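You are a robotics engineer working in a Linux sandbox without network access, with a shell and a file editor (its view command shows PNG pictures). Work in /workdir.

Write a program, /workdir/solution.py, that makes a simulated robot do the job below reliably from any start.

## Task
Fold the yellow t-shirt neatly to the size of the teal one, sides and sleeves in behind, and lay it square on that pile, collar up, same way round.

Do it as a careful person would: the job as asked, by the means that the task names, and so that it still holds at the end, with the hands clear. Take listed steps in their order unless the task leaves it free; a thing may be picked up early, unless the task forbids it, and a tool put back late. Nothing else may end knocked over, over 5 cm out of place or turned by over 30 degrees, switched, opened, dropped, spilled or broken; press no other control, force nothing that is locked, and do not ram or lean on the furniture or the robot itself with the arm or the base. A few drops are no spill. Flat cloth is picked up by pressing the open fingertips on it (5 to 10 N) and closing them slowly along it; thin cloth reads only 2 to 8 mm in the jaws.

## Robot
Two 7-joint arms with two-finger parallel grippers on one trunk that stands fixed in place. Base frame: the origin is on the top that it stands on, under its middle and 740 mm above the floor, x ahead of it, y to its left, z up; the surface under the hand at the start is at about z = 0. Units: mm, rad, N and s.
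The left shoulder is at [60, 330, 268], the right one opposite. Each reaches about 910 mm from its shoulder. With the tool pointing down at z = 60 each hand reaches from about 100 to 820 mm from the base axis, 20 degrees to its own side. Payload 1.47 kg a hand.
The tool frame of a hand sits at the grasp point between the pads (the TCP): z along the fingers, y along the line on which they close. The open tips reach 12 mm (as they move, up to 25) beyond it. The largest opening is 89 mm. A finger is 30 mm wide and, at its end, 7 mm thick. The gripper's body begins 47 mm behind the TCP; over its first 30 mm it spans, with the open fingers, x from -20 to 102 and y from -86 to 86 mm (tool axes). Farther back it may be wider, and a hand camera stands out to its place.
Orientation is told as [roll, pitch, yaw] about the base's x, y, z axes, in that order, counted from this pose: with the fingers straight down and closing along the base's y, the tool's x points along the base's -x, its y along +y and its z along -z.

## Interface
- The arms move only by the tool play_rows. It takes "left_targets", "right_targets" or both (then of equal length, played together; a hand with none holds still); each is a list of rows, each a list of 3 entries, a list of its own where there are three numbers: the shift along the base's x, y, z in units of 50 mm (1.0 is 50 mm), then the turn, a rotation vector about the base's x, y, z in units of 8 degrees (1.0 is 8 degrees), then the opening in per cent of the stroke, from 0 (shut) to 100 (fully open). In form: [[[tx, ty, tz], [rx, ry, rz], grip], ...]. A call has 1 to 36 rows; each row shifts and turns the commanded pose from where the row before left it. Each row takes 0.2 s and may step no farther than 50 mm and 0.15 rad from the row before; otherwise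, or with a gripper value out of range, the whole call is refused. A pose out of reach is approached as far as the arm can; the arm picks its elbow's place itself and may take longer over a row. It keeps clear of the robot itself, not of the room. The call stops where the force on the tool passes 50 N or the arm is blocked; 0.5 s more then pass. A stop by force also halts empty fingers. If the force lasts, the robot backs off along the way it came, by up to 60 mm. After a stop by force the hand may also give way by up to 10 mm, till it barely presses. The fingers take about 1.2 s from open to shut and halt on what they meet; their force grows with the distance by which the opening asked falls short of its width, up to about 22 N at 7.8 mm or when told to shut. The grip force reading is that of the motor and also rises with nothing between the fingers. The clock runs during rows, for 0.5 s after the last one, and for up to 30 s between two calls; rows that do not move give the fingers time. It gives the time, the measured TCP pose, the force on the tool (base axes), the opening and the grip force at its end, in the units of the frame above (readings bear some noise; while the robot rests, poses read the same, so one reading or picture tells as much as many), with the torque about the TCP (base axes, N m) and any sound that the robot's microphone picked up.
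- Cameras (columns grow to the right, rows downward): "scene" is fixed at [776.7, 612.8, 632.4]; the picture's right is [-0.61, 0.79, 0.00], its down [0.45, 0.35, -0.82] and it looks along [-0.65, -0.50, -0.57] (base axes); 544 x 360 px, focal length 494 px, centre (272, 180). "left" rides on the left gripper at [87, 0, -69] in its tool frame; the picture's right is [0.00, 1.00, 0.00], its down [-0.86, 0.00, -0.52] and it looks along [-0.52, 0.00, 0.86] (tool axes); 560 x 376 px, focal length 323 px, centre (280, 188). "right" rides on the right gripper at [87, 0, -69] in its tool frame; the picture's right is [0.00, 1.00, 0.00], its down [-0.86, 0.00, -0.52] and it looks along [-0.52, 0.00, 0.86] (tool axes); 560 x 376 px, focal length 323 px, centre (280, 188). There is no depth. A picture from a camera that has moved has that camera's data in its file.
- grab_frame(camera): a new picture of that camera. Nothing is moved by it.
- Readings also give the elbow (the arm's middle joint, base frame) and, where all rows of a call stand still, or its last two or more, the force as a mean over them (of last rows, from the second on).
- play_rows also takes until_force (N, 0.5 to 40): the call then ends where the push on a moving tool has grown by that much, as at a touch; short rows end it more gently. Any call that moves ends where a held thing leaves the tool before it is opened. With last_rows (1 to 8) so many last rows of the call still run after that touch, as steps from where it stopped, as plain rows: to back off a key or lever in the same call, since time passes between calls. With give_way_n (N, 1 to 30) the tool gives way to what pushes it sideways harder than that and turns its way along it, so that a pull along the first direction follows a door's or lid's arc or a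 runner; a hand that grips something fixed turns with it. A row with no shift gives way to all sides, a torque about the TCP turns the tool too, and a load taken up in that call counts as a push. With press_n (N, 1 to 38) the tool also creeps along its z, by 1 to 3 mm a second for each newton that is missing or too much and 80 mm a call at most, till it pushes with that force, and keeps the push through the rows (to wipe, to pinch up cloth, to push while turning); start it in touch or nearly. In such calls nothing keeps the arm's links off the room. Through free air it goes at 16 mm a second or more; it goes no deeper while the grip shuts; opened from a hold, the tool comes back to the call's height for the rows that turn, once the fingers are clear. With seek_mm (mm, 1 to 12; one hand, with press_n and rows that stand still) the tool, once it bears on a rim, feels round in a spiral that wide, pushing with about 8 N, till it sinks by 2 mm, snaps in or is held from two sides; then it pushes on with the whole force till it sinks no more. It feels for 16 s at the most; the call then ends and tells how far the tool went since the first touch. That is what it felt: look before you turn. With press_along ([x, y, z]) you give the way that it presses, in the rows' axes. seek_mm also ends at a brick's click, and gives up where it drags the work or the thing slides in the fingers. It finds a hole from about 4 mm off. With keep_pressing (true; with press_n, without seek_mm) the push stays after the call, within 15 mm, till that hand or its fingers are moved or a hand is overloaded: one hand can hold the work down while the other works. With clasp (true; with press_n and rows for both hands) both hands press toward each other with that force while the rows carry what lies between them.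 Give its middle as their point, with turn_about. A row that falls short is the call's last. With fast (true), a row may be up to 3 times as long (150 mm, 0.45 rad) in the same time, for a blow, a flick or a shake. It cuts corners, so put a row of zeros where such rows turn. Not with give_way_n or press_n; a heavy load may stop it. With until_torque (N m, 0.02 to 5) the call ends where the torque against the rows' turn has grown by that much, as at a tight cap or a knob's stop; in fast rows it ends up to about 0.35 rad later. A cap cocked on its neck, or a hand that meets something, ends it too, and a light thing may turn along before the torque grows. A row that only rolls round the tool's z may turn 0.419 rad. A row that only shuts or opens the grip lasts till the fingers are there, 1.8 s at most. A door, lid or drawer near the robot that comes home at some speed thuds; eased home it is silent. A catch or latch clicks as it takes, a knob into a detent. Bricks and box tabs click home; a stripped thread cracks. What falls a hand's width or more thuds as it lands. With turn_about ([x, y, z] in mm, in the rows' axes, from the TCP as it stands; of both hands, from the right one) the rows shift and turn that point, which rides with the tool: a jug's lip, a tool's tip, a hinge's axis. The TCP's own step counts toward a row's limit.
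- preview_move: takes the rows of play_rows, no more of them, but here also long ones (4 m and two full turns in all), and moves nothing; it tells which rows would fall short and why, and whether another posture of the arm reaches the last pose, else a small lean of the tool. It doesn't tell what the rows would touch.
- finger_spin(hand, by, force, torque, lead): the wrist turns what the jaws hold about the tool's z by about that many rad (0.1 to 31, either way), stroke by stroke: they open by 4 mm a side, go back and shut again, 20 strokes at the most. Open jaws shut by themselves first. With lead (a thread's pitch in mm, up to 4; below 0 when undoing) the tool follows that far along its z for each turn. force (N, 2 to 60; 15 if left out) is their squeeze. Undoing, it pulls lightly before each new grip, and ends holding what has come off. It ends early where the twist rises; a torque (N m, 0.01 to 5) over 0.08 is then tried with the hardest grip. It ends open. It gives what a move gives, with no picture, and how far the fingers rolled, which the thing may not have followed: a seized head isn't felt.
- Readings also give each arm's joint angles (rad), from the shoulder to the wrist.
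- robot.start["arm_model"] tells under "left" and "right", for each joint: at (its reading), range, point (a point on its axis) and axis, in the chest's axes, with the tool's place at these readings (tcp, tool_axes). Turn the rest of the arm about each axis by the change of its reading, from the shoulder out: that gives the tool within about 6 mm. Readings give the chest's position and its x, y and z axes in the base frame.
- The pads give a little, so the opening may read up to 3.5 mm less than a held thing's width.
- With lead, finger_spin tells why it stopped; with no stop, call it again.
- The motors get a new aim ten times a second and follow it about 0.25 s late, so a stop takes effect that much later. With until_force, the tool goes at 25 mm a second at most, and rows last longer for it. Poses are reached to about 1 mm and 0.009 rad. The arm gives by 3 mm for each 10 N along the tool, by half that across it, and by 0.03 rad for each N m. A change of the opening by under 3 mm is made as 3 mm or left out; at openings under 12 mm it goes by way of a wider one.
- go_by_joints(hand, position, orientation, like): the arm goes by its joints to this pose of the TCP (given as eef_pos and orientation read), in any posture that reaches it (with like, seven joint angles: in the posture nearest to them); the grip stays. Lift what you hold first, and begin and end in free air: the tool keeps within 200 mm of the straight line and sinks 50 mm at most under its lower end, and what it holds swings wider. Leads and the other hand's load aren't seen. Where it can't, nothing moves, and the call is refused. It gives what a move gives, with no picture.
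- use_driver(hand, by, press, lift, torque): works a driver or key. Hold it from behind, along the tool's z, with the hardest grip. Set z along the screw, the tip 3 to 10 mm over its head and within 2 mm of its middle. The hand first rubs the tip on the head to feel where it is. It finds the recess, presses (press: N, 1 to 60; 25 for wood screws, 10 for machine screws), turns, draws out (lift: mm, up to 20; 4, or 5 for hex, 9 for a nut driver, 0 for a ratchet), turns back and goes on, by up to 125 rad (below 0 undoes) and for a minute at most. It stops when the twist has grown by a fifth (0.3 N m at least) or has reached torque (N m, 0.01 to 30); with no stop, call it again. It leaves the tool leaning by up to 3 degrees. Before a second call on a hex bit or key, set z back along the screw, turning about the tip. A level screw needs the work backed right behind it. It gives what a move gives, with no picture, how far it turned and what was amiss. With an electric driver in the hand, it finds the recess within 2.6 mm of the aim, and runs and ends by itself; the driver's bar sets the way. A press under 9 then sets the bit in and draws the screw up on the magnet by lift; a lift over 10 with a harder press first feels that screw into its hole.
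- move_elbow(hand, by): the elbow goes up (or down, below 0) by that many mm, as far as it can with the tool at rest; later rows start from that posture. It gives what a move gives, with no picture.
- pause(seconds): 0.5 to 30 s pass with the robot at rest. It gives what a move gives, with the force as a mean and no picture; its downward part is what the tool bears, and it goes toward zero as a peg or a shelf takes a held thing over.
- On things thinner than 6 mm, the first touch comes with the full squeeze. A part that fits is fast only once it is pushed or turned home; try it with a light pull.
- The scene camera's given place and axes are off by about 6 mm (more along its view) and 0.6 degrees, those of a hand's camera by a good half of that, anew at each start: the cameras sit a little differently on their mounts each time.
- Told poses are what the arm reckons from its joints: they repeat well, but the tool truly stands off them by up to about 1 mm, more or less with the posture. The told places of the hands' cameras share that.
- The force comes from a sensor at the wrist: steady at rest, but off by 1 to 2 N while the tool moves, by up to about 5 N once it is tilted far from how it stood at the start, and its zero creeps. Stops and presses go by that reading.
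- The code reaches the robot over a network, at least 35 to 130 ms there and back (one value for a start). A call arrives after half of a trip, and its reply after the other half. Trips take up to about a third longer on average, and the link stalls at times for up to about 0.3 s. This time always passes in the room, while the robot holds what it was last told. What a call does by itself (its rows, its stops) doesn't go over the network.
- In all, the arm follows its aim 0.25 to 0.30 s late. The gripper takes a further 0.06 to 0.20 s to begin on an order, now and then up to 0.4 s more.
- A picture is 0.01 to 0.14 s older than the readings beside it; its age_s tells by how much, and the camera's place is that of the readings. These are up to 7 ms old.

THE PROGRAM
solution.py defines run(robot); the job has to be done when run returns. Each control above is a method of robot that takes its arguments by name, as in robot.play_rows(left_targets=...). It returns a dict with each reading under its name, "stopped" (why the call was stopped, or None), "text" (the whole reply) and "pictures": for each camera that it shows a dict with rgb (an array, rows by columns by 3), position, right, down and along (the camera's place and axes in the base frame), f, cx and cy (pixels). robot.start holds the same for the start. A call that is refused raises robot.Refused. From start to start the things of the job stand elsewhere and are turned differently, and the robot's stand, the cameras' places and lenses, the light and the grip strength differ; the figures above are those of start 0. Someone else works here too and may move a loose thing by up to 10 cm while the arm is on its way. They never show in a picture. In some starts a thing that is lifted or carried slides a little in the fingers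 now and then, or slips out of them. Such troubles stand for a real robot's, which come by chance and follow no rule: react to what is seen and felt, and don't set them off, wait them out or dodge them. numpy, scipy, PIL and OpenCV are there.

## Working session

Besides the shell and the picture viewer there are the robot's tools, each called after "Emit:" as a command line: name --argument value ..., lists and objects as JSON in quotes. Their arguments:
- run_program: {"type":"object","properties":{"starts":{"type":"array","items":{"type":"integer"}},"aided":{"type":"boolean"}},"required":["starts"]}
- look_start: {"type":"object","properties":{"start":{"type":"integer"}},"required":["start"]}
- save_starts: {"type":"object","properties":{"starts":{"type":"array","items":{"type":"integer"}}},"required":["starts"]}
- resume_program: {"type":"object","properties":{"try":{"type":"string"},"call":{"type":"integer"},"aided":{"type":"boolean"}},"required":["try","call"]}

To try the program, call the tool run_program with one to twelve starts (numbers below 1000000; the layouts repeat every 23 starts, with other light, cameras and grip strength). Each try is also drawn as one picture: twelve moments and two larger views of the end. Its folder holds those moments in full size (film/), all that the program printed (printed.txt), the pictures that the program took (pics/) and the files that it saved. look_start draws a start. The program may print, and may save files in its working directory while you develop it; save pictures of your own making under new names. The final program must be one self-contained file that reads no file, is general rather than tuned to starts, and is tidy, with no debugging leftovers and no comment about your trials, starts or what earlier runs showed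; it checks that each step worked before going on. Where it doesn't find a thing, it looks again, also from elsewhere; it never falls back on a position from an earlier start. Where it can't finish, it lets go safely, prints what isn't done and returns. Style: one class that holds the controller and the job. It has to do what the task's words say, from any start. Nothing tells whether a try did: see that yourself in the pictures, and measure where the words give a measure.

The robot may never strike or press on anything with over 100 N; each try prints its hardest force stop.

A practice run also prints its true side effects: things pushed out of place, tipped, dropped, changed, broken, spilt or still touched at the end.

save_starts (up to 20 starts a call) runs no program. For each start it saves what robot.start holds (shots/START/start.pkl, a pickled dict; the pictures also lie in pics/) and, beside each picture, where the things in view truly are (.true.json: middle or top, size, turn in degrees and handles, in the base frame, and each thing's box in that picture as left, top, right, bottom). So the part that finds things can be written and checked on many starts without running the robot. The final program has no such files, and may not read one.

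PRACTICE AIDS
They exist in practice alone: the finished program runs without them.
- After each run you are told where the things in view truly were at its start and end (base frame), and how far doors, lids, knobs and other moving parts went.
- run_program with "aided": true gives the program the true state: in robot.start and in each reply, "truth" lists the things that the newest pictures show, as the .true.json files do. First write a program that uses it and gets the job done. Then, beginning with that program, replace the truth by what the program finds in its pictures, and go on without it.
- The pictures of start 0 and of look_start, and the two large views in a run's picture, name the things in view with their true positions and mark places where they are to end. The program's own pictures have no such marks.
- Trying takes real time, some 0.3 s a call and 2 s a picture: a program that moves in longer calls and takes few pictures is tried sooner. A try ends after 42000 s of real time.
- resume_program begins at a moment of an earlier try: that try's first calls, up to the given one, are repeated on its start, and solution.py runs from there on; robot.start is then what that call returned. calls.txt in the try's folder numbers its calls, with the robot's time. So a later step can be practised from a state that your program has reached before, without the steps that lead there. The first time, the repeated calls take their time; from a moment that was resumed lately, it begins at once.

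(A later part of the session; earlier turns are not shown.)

Emit:
run_program --starts '[325,327,328,330,332,334,337,338,340,342,343,341]' --aided false

```text
start 325: the program ran to its end; ended at 525 s after 306 calls; force stops 0; side effects: none; picture: runs/017_start325/film.png
truly, at the start (base frame, mm): yellow t-shirt middle [225.0, 75.0, 26.0], its own corners (two of the hem, then the upper outer ends) [[243.0, 69.0, 1.0], [207.0, 125.0, 1.0], [183.0, 161.0, 5.0], [294.0, 4.0, 1.0]], the middle of its top edge [220.0, 190.0, 1.0], 24% lying open; folded teal t-shirt middle [304.0, -201.0, 31.0], turned -64.0 degrees; folded white t-shirt middle [306.0, -212.0, 10.0], turned -66.0 degrees
truly, at the end (base frame, mm): yellow t-shirt middle [285.0, -198.0, 54.0], its own corners (two of the hem, then the upper outer ends) [[324.0, -94.0, 47.0], [373.0, -189.0, 55.0], [338.0, -251.0, 52.0], [298.0, -181.0, 50.0]], the middle of its top edge [381.0, -127.0, 43.0], 29% lying open
The yellow shirt lies folded on the pile.

start 327: the program ran to its end; ended at 550 s after 325 calls; force stops 0; side effects: none; picture: runs/017_start327/film.png
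truly, at the start (base frame, mm): yellow t-shirt middle [268.0, -6.0, 26.0], its own corners (two of the hem, then the upper outer ends) [[256.0, 9.0, 1.0], [254.0, -58.0, 1.0], [254.0, -100.0, 5.0], [251.0, 91.0, 1.0]], the middle of its top edge [207.0, -104.0, 1.0], 24% lying open; folded teal t-shirt middle [575.0, 128.0, 31.0], turned 61.0 degrees; folded white t-shirt middle [575.0, 131.0, 10.0], turned 58.0 degrees
truly, at the end (base frame, mm): yellow t-shirt middle [598.0, 140.0, 54.0], its own corners (two of the hem, then the upper outer ends) [[505.0, 127.0, 44.0], [551.0, 213.0, 57.0], [580.0, 227.0, 55.0], [571.0, 176.0, 47.0]], the middle of its top edge [483.0, 187.0, 43.0], 30% lying open
Trying again: the fold is out of reach.
The yellow shirt lies folded on the pile.

start 328: the program ran to its end; ended at 510 s after 298 calls; force stops 0; side effects: none; picture: runs/017_start328/film.png
truly, at the start (base frame, mm): yellow t-shirt middle [196.0, 563.0, 26.0], its own corners (two of the hem, then the upper outer ends) [[178.0, 566.0, 1.0], [221.0, 515.0, 1.0], [248.0, 483.0, 5.0], [119.0, 624.0, 1.0]], the middle of its top edge [216.0, 450.0, 1.0], 24% lying open
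truly, at the end (base frame, mm): yellow t-shirt middle [245.0, 789.0, 52.0], its own corners (two of the hem, then the upper outer ends) [[212.0, 703.0, 48.0], [154.0, 829.0, 49.0], [177.0, 772.0, 46.0], [203.0, 777.0, 47.0]], the middle of its top edge [133.0, 717.0, 43.0], 34% lying open; folded white t-shirt middle [223.0, 777.0, 10.0], turned 112.0 degrees
Trying again: the left hand fell short.
The yellow shirt lies folded on the pile.

start 330: the program ran to its end; ended at 962 s after 562 calls; force stops 0; side effects: tee pile was pushed out of place; picture: runs/017_start330/film.png
truly, at the start (base frame, mm): yellow t-shirt middle [318.0, -33.0, 26.0], its own corners (two of the hem, then the upper outer ends) [[312.0, -15.0, 1.0], [289.0, -78.0, 1.0], [276.0, -118.0, 5.0], [332.0, 65.0, 1.0]], the middle of its top edge [230.0, -107.0, 1.0], 24% lying open; folded teal t-shirt middle [569.0, 172.0, 31.0], turned 24.0 degrees; folded white t-shirt middle [576.0, 171.0, 10.0], turned 22.0 degrees
truly, at the end (base frame, mm): yellow t-shirt middle [395.0, -4.0, 13.0], its own corners (two of the hem, then the upper outer ends) [[282.0, -38.0, 8.0], [366.0, -64.0, 20.0], [354.0, -21.0, 15.0], [400.0, -53.0, 14.0]], the middle of its top edge [291.0, -67.0, 2.0], 29% lying open; folded teal t-shirt middle [343.0, 264.0, 31.0], turned -89.0 degrees; folded white t-shirt middle [338.0, 256.0, 10.0], turned -91.0 degrees
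Trying again: the pile cannot be reached.
Trying again: the pile cannot be reached.
Trying again: the pile cannot be reached.
Trying again: the fingers caught no cloth.
Trying again: the fingers caught no cloth.
EXC TimeoutError()

start 332: the program ran to its end; ended at 532 s after 308 calls; force stops 0; side effects: none; picture: runs/017_start332/film.png
truly, at the start (base frame, mm): yellow t-shirt middle [514.0, 243.0, 26.0], its own corners (two of the hem, then the upper outer ends) [[507.0, 261.0, 1.0], [488.0, 196.0, 1.0], [477.0, 156.0, 5.0], [522.0, 342.0, 1.0]], the middle of its top edge [430.0, 164.0, 1.0], 24% lying open; folded teal t-shirt middle [758.0, 391.0, 31.0], turned 48.0 degrees; folded white t-shirt middle [763.0, 396.0, 10.0], turned 45.0 degrees
truly, at the end (base frame, mm): yellow t-shirt middle [756.0, 398.0, 54.0], its own corners (two of the hem, then the upper outer ends) [[667.0, 396.0, 52.0], [745.0, 491.0, 46.0], [752.0, 473.0, 60.0], [710.0, 393.0, 48.0]], the middle of its top edge [659.0, 481.0, 35.0], 31% lying open
Trying again: the fold is out of reach.
Trying again: the fold is out of reach.
The yellow shirt lies folded on the pile.

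start 334: the program ran to its end; ended at 831 s after 484 calls; force stops 0; side effects: tee pile was pushed out of place; dried tee is still touched; picture: runs/017_start334/film.png
truly, at the start (base frame, mm): yellow t-shirt middle [210.0, 34.0, 26.0], its own corners (two of the hem, then the upper outer ends) [[210.0, 53.0, 1.0], [169.0, 0.0, 1.0], [143.0, -34.0, 5.0], [254.0, 122.0, 1.0]], the middle of its top edge [104.0, -9.0, 1.0], 24% lying open; folded teal t-shirt middle [384.0, 165.0, 31.0], turned 49.0 degrees; folded white t-shirt middle [387.0, 170.0, 10.0], turned 47.0 degrees
truly, at the end (base frame, mm): yellow t-shirt middle [364.0, 75.0, 7.0], its own corners (two of the hem, then the upper outer ends) [[418.0, 317.0, 21.0], [530.0, 87.0, 4.0], [269.0, -106.0, 1.0], [527.0, 43.0, 2.0]], the middle of its top edge [301.0, -74.0, 2.0], 51% lying open; folded white t-shirt middle [287.0, 465.0, 10.0], turned 46.0 degrees; folded teal t-shirt middle [284.0, 459.0, 31.0], turned 49.0 degrees
Trying again: the fold is out of reach.
Trying again: the fold is out of reach.
Trying again: the fold is out of reach.
Trying again: the cloth slipped from the right hand.
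EXC TimeoutError()

start 337: the program ran to its end; ended at 661 s after 370 calls; force stops 0; side effects: none; picture: runs/017_start337/film.png
truly, at the start (base frame, mm): yellow t-shirt middle [483.0, 151.0, 26.0], its own corners (two of the hem, then the upper outer ends) [[480.0, 169.0, 1.0], [448.0, 111.0, 1.0], [428.0, 74.0, 5.0], [512.0, 245.0, 1.0]], the middle of its top edge [385.0, 91.0, 1.0], 24% lying open
truly, at the end (base frame, mm): yellow t-shirt middle [667.0, 486.0, 55.0], its own corners (two of the hem, then the upper outer ends) [[575.0, 478.0, 47.0], [657.0, 557.0, 47.0], [645.0, 535.0, 49.0], [619.0, 469.0, 58.0]], the middle of its top edge [552.0, 567.0, 38.0], 31% lying open
The yellow shirt lies folded on the pile.

start 338: the program ran to its end; ended at 742 s after 490 calls; force stops 0; side effects: tee pile was pushed out of place; dried tee is still touched; picture: runs/017_start338/film.png
truly, at the start (base frame, mm): yellow t-shirt middle [521.0, 102.0, 26.0], its own corners (two of the hem, then the upper outer ends) [[511.0, 118.0, 1.0], [503.0, 52.0, 1.0], [499.0, 10.0, 5.0], [513.0, 201.0, 1.0]], the middle of its top edge [452.0, 11.0, 1.0], 24% lying open; folded teal t-shirt middle [671.0, 231.0, 31.0], turned 56.0 degrees; folded white t-shirt middle [671.0, 234.0, 10.0], turned 53.0 degrees
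truly, at the end (base frame, mm): yellow t-shirt middle [690.0, 18.0, 313.0], its own corners (two of the hem, then the upper outer ends) [[740.0, 265.0, 390.0], [709.0, 112.0, 338.0], [647.0, -243.0, 400.0], [712.0, 130.0, 121.0]], the middle of its top edge [655.0, -109.0, 222.0], 16% lying open
Trying again: the fingers caught no cloth.
EXC TimeoutError()

start 340: the program ran to its end; ended at 656 s after 368 calls; force stops 0; side effects: none; picture: runs/017_start340/film.png
truly, at the start (base frame, mm): yellow t-shirt middle [494.0, -40.0, 26.0], its own corners (two of the hem, then the upper outer ends) [[476.0, -35.0, 1.0], [516.0, -89.0, 1.0], [541.0, -122.0, 5.0], [421.0, 27.0, 1.0]], the middle of its top edge [507.0, -154.0, 1.0], 24% lying open; folded teal t-shirt middle [511.0, 227.0, 31.0], turned 103.0 degrees; folded white t-shirt middle [509.0, 229.0, 10.0], turned 100.0 degrees
truly, at the end (base frame, mm): yellow t-shirt middle [504.0, 226.0, 54.0], its own corners (two of the hem, then the upper outer ends) [[446.0, 167.0, 47.0], [422.0, 256.0, 50.0], [454.0, 264.0, 50.0], [491.0, 175.0, 51.0]], the middle of its top edge [382.0, 185.0, 34.0], 31% lying open
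The yellow shirt lies folded on the pile.

start 342: the program ran to its end; ended at 627 s after 356 calls; force stops 0; side effects: none; picture: runs/017_start342/film.png
truly, at the start (base frame, mm): yellow t-shirt middle [456.0, -63.0, 26.0], its own corners (two of the hem, then the upper outer ends) [[437.0, -59.0, 1.0], [479.0, -111.0, 1.0], [505.0, -144.0, 5.0], [380.0, 1.0, 1.0]], the middle of its top edge [472.0, -177.0, 1.0], 24% lying open; folded teal t-shirt middle [392.0, 281.0, 31.0], turned 68.0 degrees; folded white t-shirt middle [398.0, 284.0, 10.0], turned 66.0 degrees
truly, at the end (base frame, mm): yellow t-shirt middle [412.0, 275.0, 54.0], its own corners (two of the hem, then the upper outer ends) [[313.0, 253.0, 43.0], [379.0, 353.0, 53.0], [366.0, 254.0, 52.0], [393.0, 329.0, 58.0]], the middle of its top edge [290.0, 317.0, 44.0], 30% lying open; folded teal t-shirt middle [402.0, 284.0, 31.0], turned 65.0 degrees
Trying again: the fingers caught no cloth.
The yellow shirt lies folded on the pile.

start 343: the program ran to its end; ended at 486 s after 285 calls; force stops 0; side effects: none; picture: runs/017_start343/film.png
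truly, at the start (base frame, mm): yellow t-shirt middle [310.0, -70.0, 26.0], its own corners (two of the hem, then the upper outer ends) [[305.0, -51.0, 1.0], [278.0, -112.0, 1.0], [261.0, -151.0, 5.0], [332.0, 27.0, 1.0]], the middle of its top edge [217.0, -136.0, 1.0], 24% lying open; folded teal t-shirt middle [458.0, 259.0, 31.0], turned 56.0 degrees; folded white t-shirt middle [458.0, 262.0, 10.0], turned 54.0 degrees
truly, at the end (base frame, mm): yellow t-shirt middle [478.0, 244.0, 56.0], its own corners (two of the hem, then the upper outer ends) [[389.0, 215.0, 52.0], [460.0, 342.0, 44.0], [463.0, 294.0, 45.0], [425.0, 274.0, 49.0]], the middle of its top edge [362.0, 318.0, 42.0], 31% lying open
The yellow shirt lies folded on the pile.

start 341: the program ran to its end; ended at 837 s after 477 calls; force stops 0; side effects: tee pile was pushed out of place; dried tee is still touched; picture: runs/017_start341/film.png
truly, at the start (base frame, mm): yellow t-shirt middle [467.0, -49.0, 26.0], its own corners (two of the hem, then the upper outer ends) [[450.0, -43.0, 1.0], [485.0, -99.0, 1.0], [507.0, -135.0, 5.0], [400.0, 23.0, 1.0]], the middle of its top edge [470.0, -164.0, 1.0], 24% lying open; folded teal t-shirt middle [349.0, 222.0, 31.0], turned 83.0 degrees; folded white t-shirt middle [352.0, 237.0, 10.0], turned 81.0 degrees
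truly, at the end (base frame, mm): yellow t-shirt middle [407.0, -30.0, 6.0], its own corners (two of the hem, then the upper outer ends) [[183.0, -110.0, 13.0], [200.0, 68.0, 17.0], [530.0, -36.0, 20.0], [491.0, -237.0, 1.0]], the middle of its top edge [606.0, -25.0, 2.0], 74% lying open; folded white t-shirt middle [359.0, -562.0, 10.0], turned 77.0 degrees
Trying again: the fingers caught no cloth.
EXC TimeoutError()
```

```bash
cd /workdir; for s in 325 327 328 330 332 334 337 338 340 341 342 343; do echo "=== $s"; grep -E "^NOTE" runs/017_start$s/log.txt | cut -c1-230; done
```

```text
=== 325
NOTE 1 spread score=-2252.0 hems=[0.0, 0.0] sleeves=[0.0, 0.0] front=0.0 misfit=inf ends=[] at (-139+15j) 17
NOTE 2 drawn score=441.71 ends=[(354.21+290j), (426.98-145.67j)]
NOTE 3 drawn score=465.22 ends=[(359.16+282j), (355.6-183.2j)]
NOTE 4 spread score=380.0 hems=[0.0, 0.0] sleeves=[1.0, 1.0] front=0.0 misfit=118.57 ends=[(570.49+224.66j), (570.89-224.76j)] at (403+79j) -36
NOTE 5 spread score=896.0 hems=[1.0, 1.0] sleeves=[1.0, 1.0] front=0.0 misfit=73.01 ends=[(615.3+232.8j), (614.9-232.03j)] at (733-2j) 179
NOTE 6 spread score=1148.0 hems=[1.0, 1.0] sleeves=[0.0, 0.0] front=0.0 misfit=8.95 ends=[(332.46+118.72j), (235.29-148.57j)] at (681-149j) 161
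NOTE 7 fold had=[1.0] folds=[1.0] misfit=11.9 box=[295.14, 438.91] at (672-174j) 157
NOTE 8 fold had=[1.0, -1.0] folds=[1.0, -1.0] misfit=8.16 box=[187.89, 437.46] at (674-165j) 159
NOTE 9 fold had=[1.0, -1.0, 0.0] folds=[1.0, -1.0, 0.0] misfit=12.71 box=[191.96, 219.75] at (681-166j) 162
NOTE 10 pile low=[4.0, -2.91] high=[20.13, 1.04] printed=(4.64+57.73j) size=(199.74+230.82j) turn=1.79 fill=0.88 flaw=20.13 at (449+154j) -12
NOTE 11 end home=[(300.89-200.27j), (-62.85+0j)] at (299-195j) -150
=== 327
NOTE 1 spread score=-2188.0 hems=[0.0, 0.0] sleeves=[0.0, 0.0] front=0.0 misfit=inf ends=[] at (600-153j) 164
NOTE 2 drawn score=443.71 ends=[(346.66-274j), (253.34+159.78j)]
NOTE 3 drawn score=503.16 ends=[(666+96.6j), (176-17.74j)]
NOTE 4 spread score=664.0 hems=[1.0, 0.0] sleeves=[1.0, 1.0] front=1.0 misfit=143.64 ends=[(502.52+322.86j), (187.41-52.4j)] at (353-97j) 90
NOTE 5 spread score=692.0 hems=[1.0, 1.0] sleeves=[1.0, 1.0] front=0.0 misfit=104.13 ends=[(467.45+343.6j), (193.14+16.95j)] at (245+242j) -36
NOTE 6 spread score=752.0 hems=[1.0, 1.0] sleeves=[1.0, 0.0] front=1.0 misfit=21.22 ends=[(447.11+168.16j), (181.1+71.68j)] at (391-274j) 103
NOTE 7 spread score=1224.0 hems=[1.0, 1.0] sleeves=[0.0, 1.0] front=0.0 misfit=18.08 ends=[(179.8+143.07j), (178.17-141.8j)] at (570+52j) -175
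NOTE 8 fold had=[1.0] folds=[1.0] misfit=11.46 box=[320.43, 435.37] at (573+32j) -178
NOTE 9 fold had=[1.0, -1.0] folds=[1.0, -1.0] misfit=10.5 box=[192.52, 434.39] at (571+74j) -172
NOTE 10 hitch the fold is out of reach 
NOTE 11 fold had=[1.0, -1.0, 0.0] folds=[1.0, -1.0] misfit=10.29 box=[191.69, 436.08] at (572+76j) -171
NOTE 12 fold had=[1.0, -1.0, 0.0] folds=[1.0, -1.0, 0.0] misfit=9.63 box=[193.01, 220.81] at (569+74j) -173
NOTE 13 pile low=[-2.13, -3.86] high=[8.13, 3.59] printed=(-1.43+53.72j) size=(195.7+233.52j) turn=2.25 fill=0.94 flaw=10.27 at (397+288j) 0
NOTE 14 end home=[(575.42+128.1j), (61.23+0j)] at (583+145j) -25
=== 328
NOTE 1 spread score=-2200.0 hems=[0.0, 0.0] sleeves=[0.0, 0.0] front=0.0 misfit=inf ends=[] at (536+433j) 169
NOTE 2 drawn score=459.43 ends=[(373.13+290.96j), (352.18-168j)]
NOTE 3 drawn score=443.58 ends=[(380.28-283.43j), (391.83+160j)]
NOTE 4 spread score=340.0 hems=[0.0, 0.0] sleeves=[0.0, 1.0] front=1.0 misfit=200.37 ends=[(164.15-106.12j), (165.38-524.58j)] at (107+25j) -101
NOTE 5 drawn score=478.74 ends=[(369.43-292j), (449.5+180j)]
NOTE 6 spread score=864.0 hems=[1.0, 1.0] sleeves=[1.0, 1.0] front=1.0 misfit=79.62 ends=[(150.08+546.87j), (149.54+83.17j)] at (21+312j) -2
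NOTE 7 hitch the left hand fell short 
NOTE 8 spread score=760.0 hems=[1.0, 1.0] sleeves=[0.0, 0.0] front=0.0 misfit=7.24 ends=[(147.24+140.3j), (148.55-140.39j)] at (582+9j) -179
NOTE 9 fold had=[1.0] folds=[1.0] misfit=5.78 box=[291.82, 366.97] at (586-6j) 178
NOTE 10 fold had=[1.0, -1.0] folds=[1.0, -1.0] misfit=5.3 box=[199.65, 371.26] at (577+26j) -177
NOTE 11 fold had=[1.0, -1.0, 0.0] folds=[1.0, -1.0, 0.0] misfit=7.77 box=[204.35, 140.36] at (607+41j) -171
NOTE 12 pile low=[-12.27, -6.45] high=[7.61, -0.89] printed=(3.05+56.61j) size=(207.99+234.68j) turn=1.11 fill=0.91 flaw=19.88 at (391+271j) 0
NOTE 13 end home=[(224+776.09j), (115.52+0j)] at (223+790j) 28
=== 330
NOTE 1 spread score=-1360.0 hems=[0.0, 0.0] sleeves=[0.0, 0.0] front=0.0 misfit=inf ends=[] at (585-288j) 145
NOTE 2 drawn score=455.04 ends=[(316.98-248j), (270.54+204.67j)]
NOTE 3 drawn score=489.91 ends=[(502.41+287.2j), (410.41-194j)]
NOTE 4 spread score=432.0 hems=[1.0, 1.0] sleeves=[1.0, 0.0] front=0.0 misfit=188.84 ends=[(498.72+392.02j), (191.53+28.04j)] at (99+173j) 14
NOTE 5 spread score=356.0 hems=[1.0, 1.0] sleeves=[0.0, 1.0] front=0.0 misfit=26.29 ends=[(528.48+286.13j), (669.18+42.8j)] at (251-43j) 33
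NOTE 6 spread score=720.0 hems=[1.0, 1.0] sleeves=[0.0, 1.0] front=0.0 misfit=22.13 ends=[(527.25+286.42j), (669.79+43.76j)] at (262-46j) 31
NOTE 7 fold had=[1.0] folds=[1.0] misfit=38.37 box=[287.05, 426.02] at (268-43j) 32
NOTE 8 fold had=[1.0, -1.0] folds=[1.0, -1.0] misfit=36.83 box=[184.34, 431.01] at (297-77j) 41
NOTE 9 fold had=[1.0, -1.0, 0.0] folds=[1.0, -1.0, 0.0] misfit=14.39 box=[181.94, 219.89] at (296-94j) 47
NOTE 10 hitch the pile cannot be reached 
NOTE 11 fold had=[1.0, -1.0, 0.0] folds=[1.0, -1.0, 0.0] misfit=14.05 box=[183.1, 221.3] at (296-94j) 47
NOTE 12 hitch the pile cannot be reached 
NOTE 13 fold had=[1.0, -1.0, 0.0] folds=[1.0, -1.0, 0.0] misfit=14.0 box=[182.84, 220.75] at (296-94j) 47
NOTE 14 hitch the pile cannot be reached 
NOTE 15 fold had=[1.0, -1.0, 0.0] folds=[1.0, -1.0, 0.0] misfit=14.07 box=[182.94, 220.91] at (296-94j) 47
NOTE 16 spread score=-996.0 hems=[0.0, 0.0] sleeves=[0.0, 0.0] front=0.0 misfit=inf ends=[] at (545+52j) -90
NOTE 17 drawn score=316.12 ends=[(508.21+293.13j), (331.76+30.83j)]
NOTE 18 drawn score=476.06 ends=[(509.63+301.46j), (315.03-133.01j)]
NOTE 19 spread score=672.0 hems=[1.0, 0.0] sleeves=[1.0, 1.0] front=0.0 misfit=143.97 ends=[(673.76+177.13j), (376.17-175.65j)] at (427+243j) -77
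NOTE 20 spread score=928.0 hems=[1.0, 1.0] sleeves=[1.0, 1.0] front=1.0 misfit=98.65 ends=[(693.1+182.46j), (387.58-182.23j)] at (643-77j) 141
NOTE 21 spread score=1268.0 hems=[1.0, 1.0] sleeves=[1.0, 1.0] front=0.0 misfit=9.82 ends=[(527.77+286.88j), (671.29+41.43j)] at (273-50j) 34
NOTE 22 fold had=[1.0] folds=[1.0] misfit=16.39 box=[339.89, 437.59] at (278-53j) 35
NOTE 23 fold had=[1.0, -1.0] folds=[1.0, -1.0] misfit=19.23 box=[189.43, 433.71] at (292-73j) 37
NOTE 24 hitch the fingers caught no cloth 
NOTE 25 fold had=[1.0, -1.0, 0.0] folds=[1.0, -1.0] misfit=17.39 box=[189.85, 426.64] at (291-77j) 37
NOTE 26 hitch the fingers caught no cloth 
NOTE 27 fold had=[1.0, -1.0, 0.0] folds=[1.0, -1.0] misfit=19.61 box=[190.12, 426.26] at (294-78j) 38
NOTE 28 fold had=[1.0, -1.0, 0.0] folds=[1.0, -1.0, 0.0] misfit=12.36 box=[185.0, 221.01] at (291-84j) 38
NOTE 29 end 
=== 332
NOTE 1 spread score=-2184.0 hems=[0.0, 0.0] sleeves=[0.0, 0.0] front=0.0 misfit=inf ends=[] at (795+2j) 147
NOTE 2 drawn score=440.2 ends=[(680.06+91.2j), (254.67-22j)]
NOTE 3 drawn score=467.45 ends=[(668.25+93.62j), (232.67-76j)]
NOTE 4 spread score=668.0 hems=[0.0, 1.0] sleeves=[1.0, 1.0] front=0.0 misfit=132.19 ends=[(656+67.45j), (364.86-279.15j)] at (271-78j) 0
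NOTE 5 spread score=912.0 hems=[1.0, 1.0] sleeves=[1.0, 1.0] front=0.0 misfit=89.98 ends=[(346.93+376.81j), (193.42-44.78j)] at (158+193j) -19
NOTE 6 spread score=1000.0 hems=[1.0, 1.0] sleeves=[0.0, 0.0] front=0.0 misfit=9.68 ends=[(529.17+241.21j), (667.73-3.29j)] at (250-90j) 31
NOTE 7 fold had=[1.0] folds=[1.0] misfit=16.36 box=[280.92, 432.95] at (248-80j) 30
NOTE 8 fold had=[1.0, -1.0] folds=[1.0, -1.0] misfit=16.05 box=[181.76, 431.05] at (270-116j) 37
NOTE 9 hitch the fold is out of reach 
NOTE 10 fold had=[1.0, -1.0, 0.0] folds=[1.0, -1.0] misfit=15.96 box=[182.22, 432.47] at (267-116j) 37
NOTE 11 hitch the fold is out of reach 
NOTE 12 fold had=[1.0, -1.0, 0.0] folds=[1.0, -1.0] misfit=18.11 box=[179.0, 425.77] at (272-116j) 37
NOTE 13 fold had=[1.0, -1.0, 0.0] folds=[1.0, -1.0, 0.0] misfit=14.59 box=[188.39, 234.09] at (272-107j) 33
NOTE 14 pile low=[-7.0, -6.35] high=[3.0, 2.46] printed=(-5.77+41.22j) size=(194+233.8j) turn=0.0 fill=0.92 flaw=10.01 at (371+239j) 180
NOTE 15 end home=[(764.11+386.76j), (48.42+0j)] at (752+400j) -38
=== 334
NOTE 1 spread score=-2328.0 hems=[0.0, 0.0] sleeves=[0.0, 0.0] front=0.0 misfit=inf ends=[] at (551+21j) 167
NOTE 2 drawn score=453.35 ends=[(486.45+273.04j), (301.56-140.9j)]
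NOTE 3 drawn score=486.68 ends=[(392.24+276j), (339.42-207.81j)]
NOTE 4 spread score=576.0 hems=[1.0, 0.0] sleeves=[1.0, 0.0] front=0.0 misfit=150.75 ends=[(433.46+325.09j), (198.21-84.27j)] at (268-116j) 93
NOTE 5 spread score=796.0 hems=[1.0, 1.0] sleeves=[0.0, 1.0] front=0.0 misfit=17.91 ends=[(170.69+88.46j), (369.3-148.11j)] at (602-52j) 144
NOTE 6 spread score=852.0 hems=[1.0, 1.0] sleeves=[1.0, 1.0] front=1.0 misfit=122.19 ends=[(430.71+335.34j), (169.36+23.48j)] at (187+256j) -35
NOTE 7 spread score=1256.0 hems=[1.0, 1.0] sleeves=[0.0, 0.0] front=0.0 misfit=6.23 ends=[(162.52+141.35j), (163.9-138.94j)] at (566+43j) -175
NOTE 8 fold had=[1.0] folds=[1.0] misfit=9.58 box=[343.28, 443.12] at (564+43j) -175
NOTE 9 fold had=[1.0, -1.0] folds=[1.0, -1.0] misfit=12.64 box=[188.08, 440.05] at (564+88j) -168
NOTE 10 hitch the fold is out of reach 
NOTE 11 fold had=[1.0, -1.0, 0.0] folds=[1.0, -1.0] misfit=13.08 box=[189.21, 441.13] at (558+92j) -168
NOTE 12 hitch the fold is out of reach 
NOTE 13 fold had=[1.0, -1.0, 0.0] folds=[1.0, -1.0] misfit=12.82 box=[188.54, 440.93] at (558+90j) -168
NOTE 14 hitch the fold is out of reach 
NOTE 15 fold had=[1.0, -1.0, 0.0] folds=[1.0, -1.0] misfit=12.9 box=[189.67, 440.81] at (559+90j) -168
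NOTE 16 spread score=-900.0 hems=[0.0, 0.0] sleeves=[0.0, 0.0] front=0.0 misfit=inf ends=[] at (546+154j) -168
NOTE 17 drawn score=465.22 ends=[(389.64+288.79j), (260.01-158j)]
NOTE 18 spread score=528.0 hems=[1.0, 1.0] sleeves=[1.0, 0.0] front=1.0 misfit=107.71 ends=[(428.29+315.5j), (201.61-74.75j)] at (134-34j) 38
NOTE 19 spread score=416.0 hems=[1.0, 1.0] sleeves=[0.0, 0.0] front=1.0 misfit=59.37 ends=[(163.97+136.03j), (164.6-140.5j)] at (571+31j) -177
NOTE 20 spread score=388.0 hems=[1.0, 1.0] sleeves=[1.0, 0.0] front=0.0 misfit=36.06 ends=[(530.9+212.39j), (579.19-64.02j)] at (145+27j) 8
NOTE 21 spread score=600.0 hems=[1.0, 1.0] sleeves=[0.0, 0.0] front=0.0 misfit=34.79 ends=[(528.71+271.93j), (667.97+27.82j)] at (245-41j) 30
NOTE 22 hitch the cloth slipped from the right hand 
NOTE 23 spread score=-1124.0 hems=[0.0, 0.0] sleeves=[0.0, 0.0] front=0.0 misfit=inf ends=[] at (277+324j) 34
NOTE 24 drawn score=476.75 ends=[(488.47+275.02j), (308.98-166.65j)]
NOTE 25 end 
=== 337
NOTE 1 spread score=-1644.0 hems=[0.0, 0.0] sleeves=[0.0, 0.0] front=0.0 misfit=inf ends=[] at (335+76j) -16
NOTE 2 drawn score=441.4 ends=[(505.89+296j), (322.54-105.51j)]
NOTE 3 drawn score=436.94 ends=[(315.96-252j), (294.39+184.4j)]
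NOTE 4 drawn score=451.4 ends=[(512.1+286.6j), (332.16-127.39j)]
NOTE 5 spread score=368.0 hems=[0.0, 1.0] sleeves=[0.0, 1.0] front=0.0 misfit=133.92 ends=[(344.23+356.51j), (194.94-55.32j)] at (329+353j) -120
NOTE 6 spread score=152.0 hems=[0.0, 0.0] sleeves=[0.0, 0.0] front=0.0 misfit=inf ends=[(183.49+73.71j), (357.34-133.89j)] at (149+32j) 22
NOTE 7 spread score=588.0 hems=[1.0, 1.0] sleeves=[0.0, 1.0] front=0.0 misfit=75.83 ends=[(323.48+429.22j), (186.51+51.75j)] at (356+427j) -102
NOTE 8 spread score=416.0 hems=[1.0, 1.0] sleeves=[1.0, 0.0] front=0.0 misfit=76.79 ends=[(165.32+143.22j), (164.9-141.23j)] at (143+138j) -26
NOTE 9 spread score=1036.0 hems=[1.0, 1.0] sleeves=[0.0, 0.0] front=0.0 misfit=11.42 ends=[(528.11+288.95j), (669.13+44.08j)] at (246-40j) 31
NOTE 10 fold had=[1.0] folds=[1.0] misfit=11.78 box=[288.5, 437.32] at (250-43j) 31
NOTE 11 fold had=[1.0, -1.0] folds=[1.0, -1.0] misfit=14.43 box=[187.01, 431.17] at (263-65j) 35
NOTE 12 fold had=[1.0, -1.0, 0.0] folds=[1.0, -1.0, 0.0] misfit=10.72 box=[188.63, 225.71] at (257-65j) 32
NOTE 13 pile low=[3.33, -11.98] high=[9.66, 9.0] printed=(-3.38+54.11j) size=(193.01+247.59j) turn=0.43 fill=0.92 flaw=20.97 at (372+278j) 173
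NOTE 14 end home=[(652.44+504.28j), (50.49+0j)] at (657+506j) -40
=== 338
NOTE 1 spread score=-1432.0 hems=[0.0, 0.0] sleeves=[0.0, 0.0] front=0.0 misfit=inf ends=[] at (835-78j) 157
NOTE 2 drawn score=449.54 ends=[(694.7+100.94j), (274-57.46j)]
NOTE 3 drawn score=450.07 ends=[(353.41-312j), (361.3+138j)]
NOTE 4 spread score=460.0 hems=[0.0, 1.0] sleeves=[0.0, 1.0] front=1.0 misfit=132.51 ends=[(338.23+304.43j), (261.65-123.88j)] at (236+330j) -79
NOTE 5 spread score=80.0 hems=[0.0, 0.0] sleeves=[0.0, 0.0] front=0.0 misfit=inf ends=[(185.5-39.58j), (414.95-231.84j)] at (237-27j) -98
NOTE 6 spread score=448.0 hems=[0.0, 1.0] sleeves=[1.0, 1.0] front=1.0 misfit=99.65 ends=[(663.92+179.43j), (474.48-148.13j)] at (276+10j) 21
NOTE 7 spread score=748.0 hems=[1.0, 1.0] sleeves=[1.0, 1.0] front=1.0 misfit=118.5 ends=[(364.78+400.64j), (205.89-40.41j)] at (166+225j) -20
NOTE 8 spread score=760.0 hems=[1.0, 1.0] sleeves=[1.0, 1.0] front=1.0 misfit=85.83 ends=[(366.17+403.83j), (203.58-42.76j)] at (161+231j) -20
NOTE 9 spread score=1348.0 hems=[1.0, 1.0] sleeves=[1.0, 1.0] front=0.0 misfit=10.28 ends=[(192.78+141.25j), (193.89-141.28j)] at (603+7j) 179
NOTE 10 fold had=[1.0] folds=[1.0] misfit=7.5 box=[344.98, 442.06] at (601+9j) 179
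NOTE 11 fold had=[1.0, -1.0] folds=[1.0, -1.0] misfit=12.19 box=[195.21, 440.35] at (596+31j) -178
NOTE 12 fold had=[1.0, -1.0, 0.0] folds=[1.0, -1.0, 0.0] misfit=10.9 box=[205.61, 234.77] at (597+35j) -176
NOTE 13 pile low=[-10.76, -9.13] high=[13.82, 9.81] printed=(-0.84+57.21j) size=(213.4+241.41j) turn=4.52 fill=0.88 flaw=24.58 at (424+267j) -2
NOTE 14 spread score=-1776.0 hems=[0.0, 0.0] sleeves=[0.0, 0.0] front=0.0 misfit=inf ends=[] at (386-69j) 90
NOTE 15 hitch the fingers caught no cloth 
NOTE 16 spread score=-1792.0 hems=[0.0, 0.0] sleeves=[0.0, 0.0] front=0.0 misfit=inf ends=[] at (383-69j) 90
NOTE 17 drawn score=320.23 ends=[(670+104.39j), (368.67-4j)]
NOTE 18 drawn score=496.51 ends=[(359.67-288.56j), (425.17+203.61j)]
NOTE 19 end 
=== 340
NOTE 1 spread score=-1516.0 hems=[0.0, 0.0] sleeves=[0.0, 0.0] front=0.0 misfit=inf ends=[] at (846+48j) -159
NOTE 2 drawn score=435.41 ends=[(359.75+289.25j), (407.36-143.55j)]
NOTE 3 drawn score=463.84 ends=[(352.27+284j), (411.81-176j)]
NOTE 4 spread score=784.0 hems=[0.0, 1.0] sleeves=[1.0, 1.0] front=0.0 misfit=118.79 ends=[(516.43+236.76j), (593.76-206.34j)] at (363-156j) 53
NOTE 5 spread score=732.0 hems=[1.0, 1.0] sleeves=[1.0, 1.0] front=1.0 misfit=118.95 ends=[(495.76+249.97j), (643.61-160.09j)] at (694+90j) -161
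NOTE 6 spread score=900.0 hems=[1.0, 1.0] sleeves=[1.0, 0.0] front=1.0 misfit=21.8 ends=[(182.04-71.39j), (445.93-168.18j)] at (487+239j) -114
NOTE 7 spread score=660.0 hems=[0.0, 1.0] sleeves=[1.0, 1.0] front=0.0 misfit=32.61 ends=[(267.16+153.01j), (215.5-119.51j)] at (583-2j) 175
NOTE 8 spread score=896.0 hems=[1.0, 1.0] sleeves=[1.0, 1.0] front=0.0 misfit=124.77 ends=[(644.92+160.52j), (495.2-251.5j)] at (688-104j) 158
NOTE 9 spread score=1056.0 hems=[1.0, 1.0] sleeves=[0.0, 1.0] front=0.0 misfit=9.83 ends=[(263.31+154.87j), (214.81-124.8j)] at (644-22j) 173
NOTE 10 fold had=[1.0] folds=[1.0] misfit=14.47 box=[281.91, 436.08] at (645-57j) 169
NOTE 11 fold had=[1.0, -1.0] folds=[1.0, -1.0] misfit=22.51 box=[180.83, 423.57] at (644-14j) 175
NOTE 12 fold had=[1.0, -1.0, 0.0] folds=[1.0, -1.0, 0.0] misfit=12.64 box=[191.28, 223.98] at (644-11j) 176
NOTE 13 pile low=[-4.5, -4.4] high=[3.15, -1.85] printed=(-2.61+38.53j) size=(188.11+225.05j) turn=2.49 fill=0.94 flaw=7.65 at (476-225j) 11
NOTE 14 end home=[(512.52+226.24j), (103.86+0j)] at (499+222j) 12
=== 341
NOTE 1 spread score=-1588.0 hems=[0.0, 0.0] sleeves=[0.0, 0.0] front=0.0 misfit=inf ends=[] at (832+3j) -165
NOTE 2 drawn score=452.09 ends=[(363.03+297.33j), (386.81-154.13j)]
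NOTE 3 drawn score=433.8 ends=[(362.17+287.39j), (409.46-143.82j)]
NOTE 4 drawn score=469.4 ends=[(359.89+295.3j), (369.61-174j)]
NOTE 5 spread score=448.0 hems=[1.0, 1.0] sleeves=[1.0, 0.0] front=0.0 misfit=135.38 ends=[(570.93+227.86j), (570.6-227.6j)] at (715+199j) -124
NOTE 6 spread score=228.0 hems=[0.0, 0.0] sleeves=[0.0, 0.0] front=0.0 misfit=inf ends=[(216.64+126.7j), (264.01-151.74j)] at (159+59j) -9
NOTE 7 spread score=512.0 hems=[1.0, 1.0] sleeves=[0.0, 1.0] front=0.0 misfit=118.8 ends=[(518.25+244.43j), (651.24-124.09j)] at (671-127j) 131
NOTE 8 spread score=364.0 hems=[1.0, 1.0] sleeves=[0.0, 0.0] front=0.0 misfit=67.11 ends=[(262.37+153.12j), (215.81-125.94j)] at (648-59j) 170
NOTE 9 spread score=308.0 hems=[0.0, 0.0] sleeves=[0.0, 0.0] front=0.0 misfit=inf ends=[(263.86+154.1j), (214.57-124.47j)] at (646-60j) 170
NOTE 10 spread score=508.0 hems=[1.0, 1.0] sleeves=[0.0, 1.0] front=0.0 misfit=98.87 ends=[(519.09+239.91j), (649.33-120.11j)] at (674-130j) 132
NOTE 11 spread score=344.0 hems=[1.0, 1.0] sleeves=[0.0, 0.0] front=0.0 misfit=65.98 ends=[(262.22+153.39j), (216.54-125.76j)] at (651-59j) 171
NOTE 12 drawn score=458.44 ends=[(497.33+297.56j), (403.59-151.2j)]
NOTE 13 drawn score=484.32 ends=[(353.47+282.84j), (359.7-201.43j)]
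NOTE 14 spread score=828.0 hems=[1.0, 1.0] sleeves=[1.0, 1.0] front=1.0 misfit=103.86 ends=[(570.29+235.01j), (570.02-234.85j)] at (696+13j) -179
NOTE 15 spread score=1160.0 hems=[1.0, 1.0] sleeves=[1.0, 1.0] front=1.0 misfit=8.82 ends=[(181.69-71.44j), (446.2-168.5j)] at (457+278j) -109
NOTE 16 spread score=1128.0 hems=[1.0, 1.0] sleeves=[0.0, 1.0] front=0.0 misfit=11.28 ends=[(264.39+155.57j), (216.59-124.17j)] at (626-21j) 175
NOTE 17 hitch the fingers caught no cloth 
NOTE 18 fold had=[1.0] folds=[] misfit=74.21 box=[432.71, 432.01] at (626-23j) 174
NOTE 19 spread score=1100.0 hems=[1.0, 1.0] sleeves=[0.0, 1.0] front=0.0 misfit=19.6 ends=[] at (625-19j) 175
NOTE 20 fold had=[1.0] folds=[1.0] misfit=9.8 box=[341.73, 436.0] at (624-26j) 174
NOTE 21 end 
=== 342
NOTE 1 spread score=-1960.0 hems=[0.0, 0.0] sleeves=[0.0, 0.0] front=0.0 misfit=inf ends=[] at (562-242j) 56
NOTE 2 drawn score=452.94 ends=[(359.31+287.77j), (391.82-164j)]
NOTE 3 drawn score=494.6 ends=[(355.44+278.3j), (548.08-177.25j)]
NOTE 4 spread score=768.0 hems=[0.0, 1.0] sleeves=[1.0, 1.0] front=0.0 misfit=190.63 ends=[(472.67+270.97j), (636.49-180.16j)] at (384-152j) 57
NOTE 5 spread score=900.0 hems=[1.0, 1.0] sleeves=[1.0, 1.0] front=1.0 misfit=80.65 ends=[(490.9+264.76j), (650.79-173.54j)] at (707+88j) -161
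NOTE 6 spread score=1068.0 hems=[1.0, 1.0] sleeves=[1.0, 0.0] front=1.0 misfit=11.82 ends=[(182.26-70.52j), (444.84-168.08j)] at (464+274j) -111
NOTE 7 spread score=1136.0 hems=[1.0, 1.0] sleeves=[1.0, 1.0] front=0.0 misfit=11.36 ends=[(265.34+155.84j), (216.2-123.55j)] at (632-11j) 175
NOTE 8 hitch the fingers caught no cloth 
NOTE 9 fold had=[1.0] folds=[] misfit=83.29 box=[445.47, 441.27] at (637-11j) 175
NOTE 10 spread score=1064.0 hems=[1.0, 1.0] sleeves=[0.0, 1.0] front=0.0 misfit=16.34 ends=[] at (636-5j) 176
NOTE 11 fold had=[1.0] folds=[1.0] misfit=9.53 box=[335.67, 439.6] at (635-7j) 175
NOTE 12 fold had=[1.0, -1.0] folds=[1.0, -1.0] misfit=9.22 box=[189.35, 443.93] at (634+9j) 178
NOTE 13 fold had=[1.0, -1.0, 0.0] folds=[1.0, -1.0, 0.0] misfit=12.91 box=[189.7, 219.96] at (638+16j) 180
NOTE 14 pile low=[-2.77, -16.59] high=[14.77, 0.41] printed=(8.44+55.96j) size=(194.55+239.78j) turn=4.66 fill=0.91 flaw=17.55 at (462-226j) -0
NOTE 15 end home=[(393.1+284.75j), (68.9+0j)] at (402+289j) -25
=== 343
NOTE 1 spread score=-1796.0 hems=[0.0, 0.0] sleeves=[0.0, 0.0] front=0.0 misfit=inf ends=[] at (194-249j) -7
NOTE 2 drawn score=442.21 ends=[(342.89-293.33j), (311.24+147.75j)]
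NOTE 3 drawn score=474.09 ends=[(675.33+107.1j), (227.33-48j)]
NOTE 4 spread score=744.0 hems=[1.0, 1.0] sleeves=[0.0, 1.0] front=1.0 misfit=145.1 ends=[(672.91+115.87j), (375.78-235.51j)] at (442-265j) 74
NOTE 5 spread score=816.0 hems=[1.0, 1.0] sleeves=[1.0, 1.0] front=0.0 misfit=23.4 ends=[(179.47+141.4j), (179.35-140.85j)] at (597+17j) -177
NOTE 6 spread score=1200.0 hems=[1.0, 1.0] sleeves=[0.0, 1.0] front=0.0 misfit=8.35 ends=[(179.32+141.92j), (182.66-141.55j)] at (587+7j) -179
NOTE 7 fold had=[1.0] folds=[1.0] misfit=12.24 box=[317.86, 439.36] at (587-1j) 179
NOTE 8 fold had=[1.0, -1.0] folds=[1.0, -1.0] misfit=15.21 box=[201.02, 438.73] at (585+32j) -176
NOTE 9 fold had=[1.0, -1.0, 0.0] folds=[1.0, -1.0, 0.0] misfit=8.92 box=[198.75, 232.04] at (587+42j) -171
NOTE 10 pile low=[-4.18, -2.73] high=[10.18, 15.12] printed=(9.12+63.1j) size=(204+247.33j) turn=-0.0 fill=0.91 flaw=17.85 at (418+267j) 0
NOTE 11 end home=[(458.45+257.89j), (56.47+0j)] at (459+257j) -27
```

```bash
cd /workdir && cat /tmp/tops.py; cat mi.sh; ls runs/017_start330 | head -80
```

```text
import sys,glob,re,cv2,numpy as np
run=sys.argv[1]; starts=sys.argv[2:]
ims=[]
for s in starts:
    d=f'/workdir/runs/{run}_start{s}'
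    L=open(d+'/log.txt').read()
    m=re.findall(r'NOTE (\d+) pile',L)
    if not m: continue
    z=np.load(f'{d}/view{int(m[-1]):02d}.npz'); o,t,size=z['pile']
    u,v=np.meshgrid(np.arange(-140,140,.75),np.arange(-160,160,.75)); w=o+t*(-u*-1+1j*v)
    k=(w-(-200-900j))/2
    im=cv2.remap(z['rgb'],k.imag.astype(np.float32),k.real.astype(np.float32),cv2.INTER_CUBIC)[...,::-1].copy()
    cv2.rectangle(im,(int((140-94.5)/.75),int((160-114.5)/.75)),(int((140+94.5)/.75),int((160+114.5)/.75)),(255,0,0),1)
    cv2.putText(im,s,(5,20),0,.7,(255,255,255),2); ims.append(im)
ims+=[ims[0]*0]*(-len(ims)%4)
cv2.imwrite('/tmp/s.png',np.vstack([np.hstack(ims[i:i+4]) for i in range(0,len(ims),4)]))
#!/bin/bash
export OMP_NUM_THREADS=1 OPENBLAS_NUM_THREADS=1
cat /workdir/main.py /workdir/devtail.py > /workdir/dev.py; cd /workdir/sim && python3 ideal.py "$@" 2>&1 | cut -c1-${W:-300}
calls.txt
film
film.png
log.txt
note01.png
note02.png
note03.png
note04.png
note05.png
note06.png
note07.png
note08.png
note09.png
note10.png
note11.png
note12.png
note13.png
note14.png
note15.png
note16.png
note17.png
note18.png
note19.png
note20.png
note21.png
note22.png
note23.png
note24.png
note25.png
note26.png
note27.png
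note28.png
note29.png
pics
printed.txt
scene048_held.jpg
scene050_held.jpg
scene053_free.jpg
scene071_held.jpg
scene073_held.jpg
scene076_free.jpg
scene093_held.jpg
scene095_held.jpg
scene097_held.jpg
scene100_free.jpg
scene118_held.jpg
scene121_free.jpg
scene140_held.jpg
scene143_free.jpg
scene164_held.jpg
scene167_free.jpg
scene184_held.jpg
scene187_free.jpg
scene205_held.jpg
scene208_free.jpg
scene318_held.jpg
scene320_held.jpg
scene323_free.jpg
scene341_held.jpg
scene343_held.jpg
scene346_free.jpg
scene363_held.jpg
scene365_held.jpg
scene367_held.jpg
scene370_free.jpg
scene389_held.jpg
scene391_held.jpg
scene393_held.jpg
scene396_free.jpg
scene416_held.jpg
scene419_free.jpg
scene440_held.jpg
scene443_free.jpg
scene460_held.jpg
scene463_free.jpg
scene528_held.jpg
scene531_free.jpg
solution.py
view01.npz
view02.npz
```

```bash
cd /workdir && python3 /tmp/tops.py 017 325 327 328 332 337 338 340 342 343 && echo ok
```

```text
ok
```

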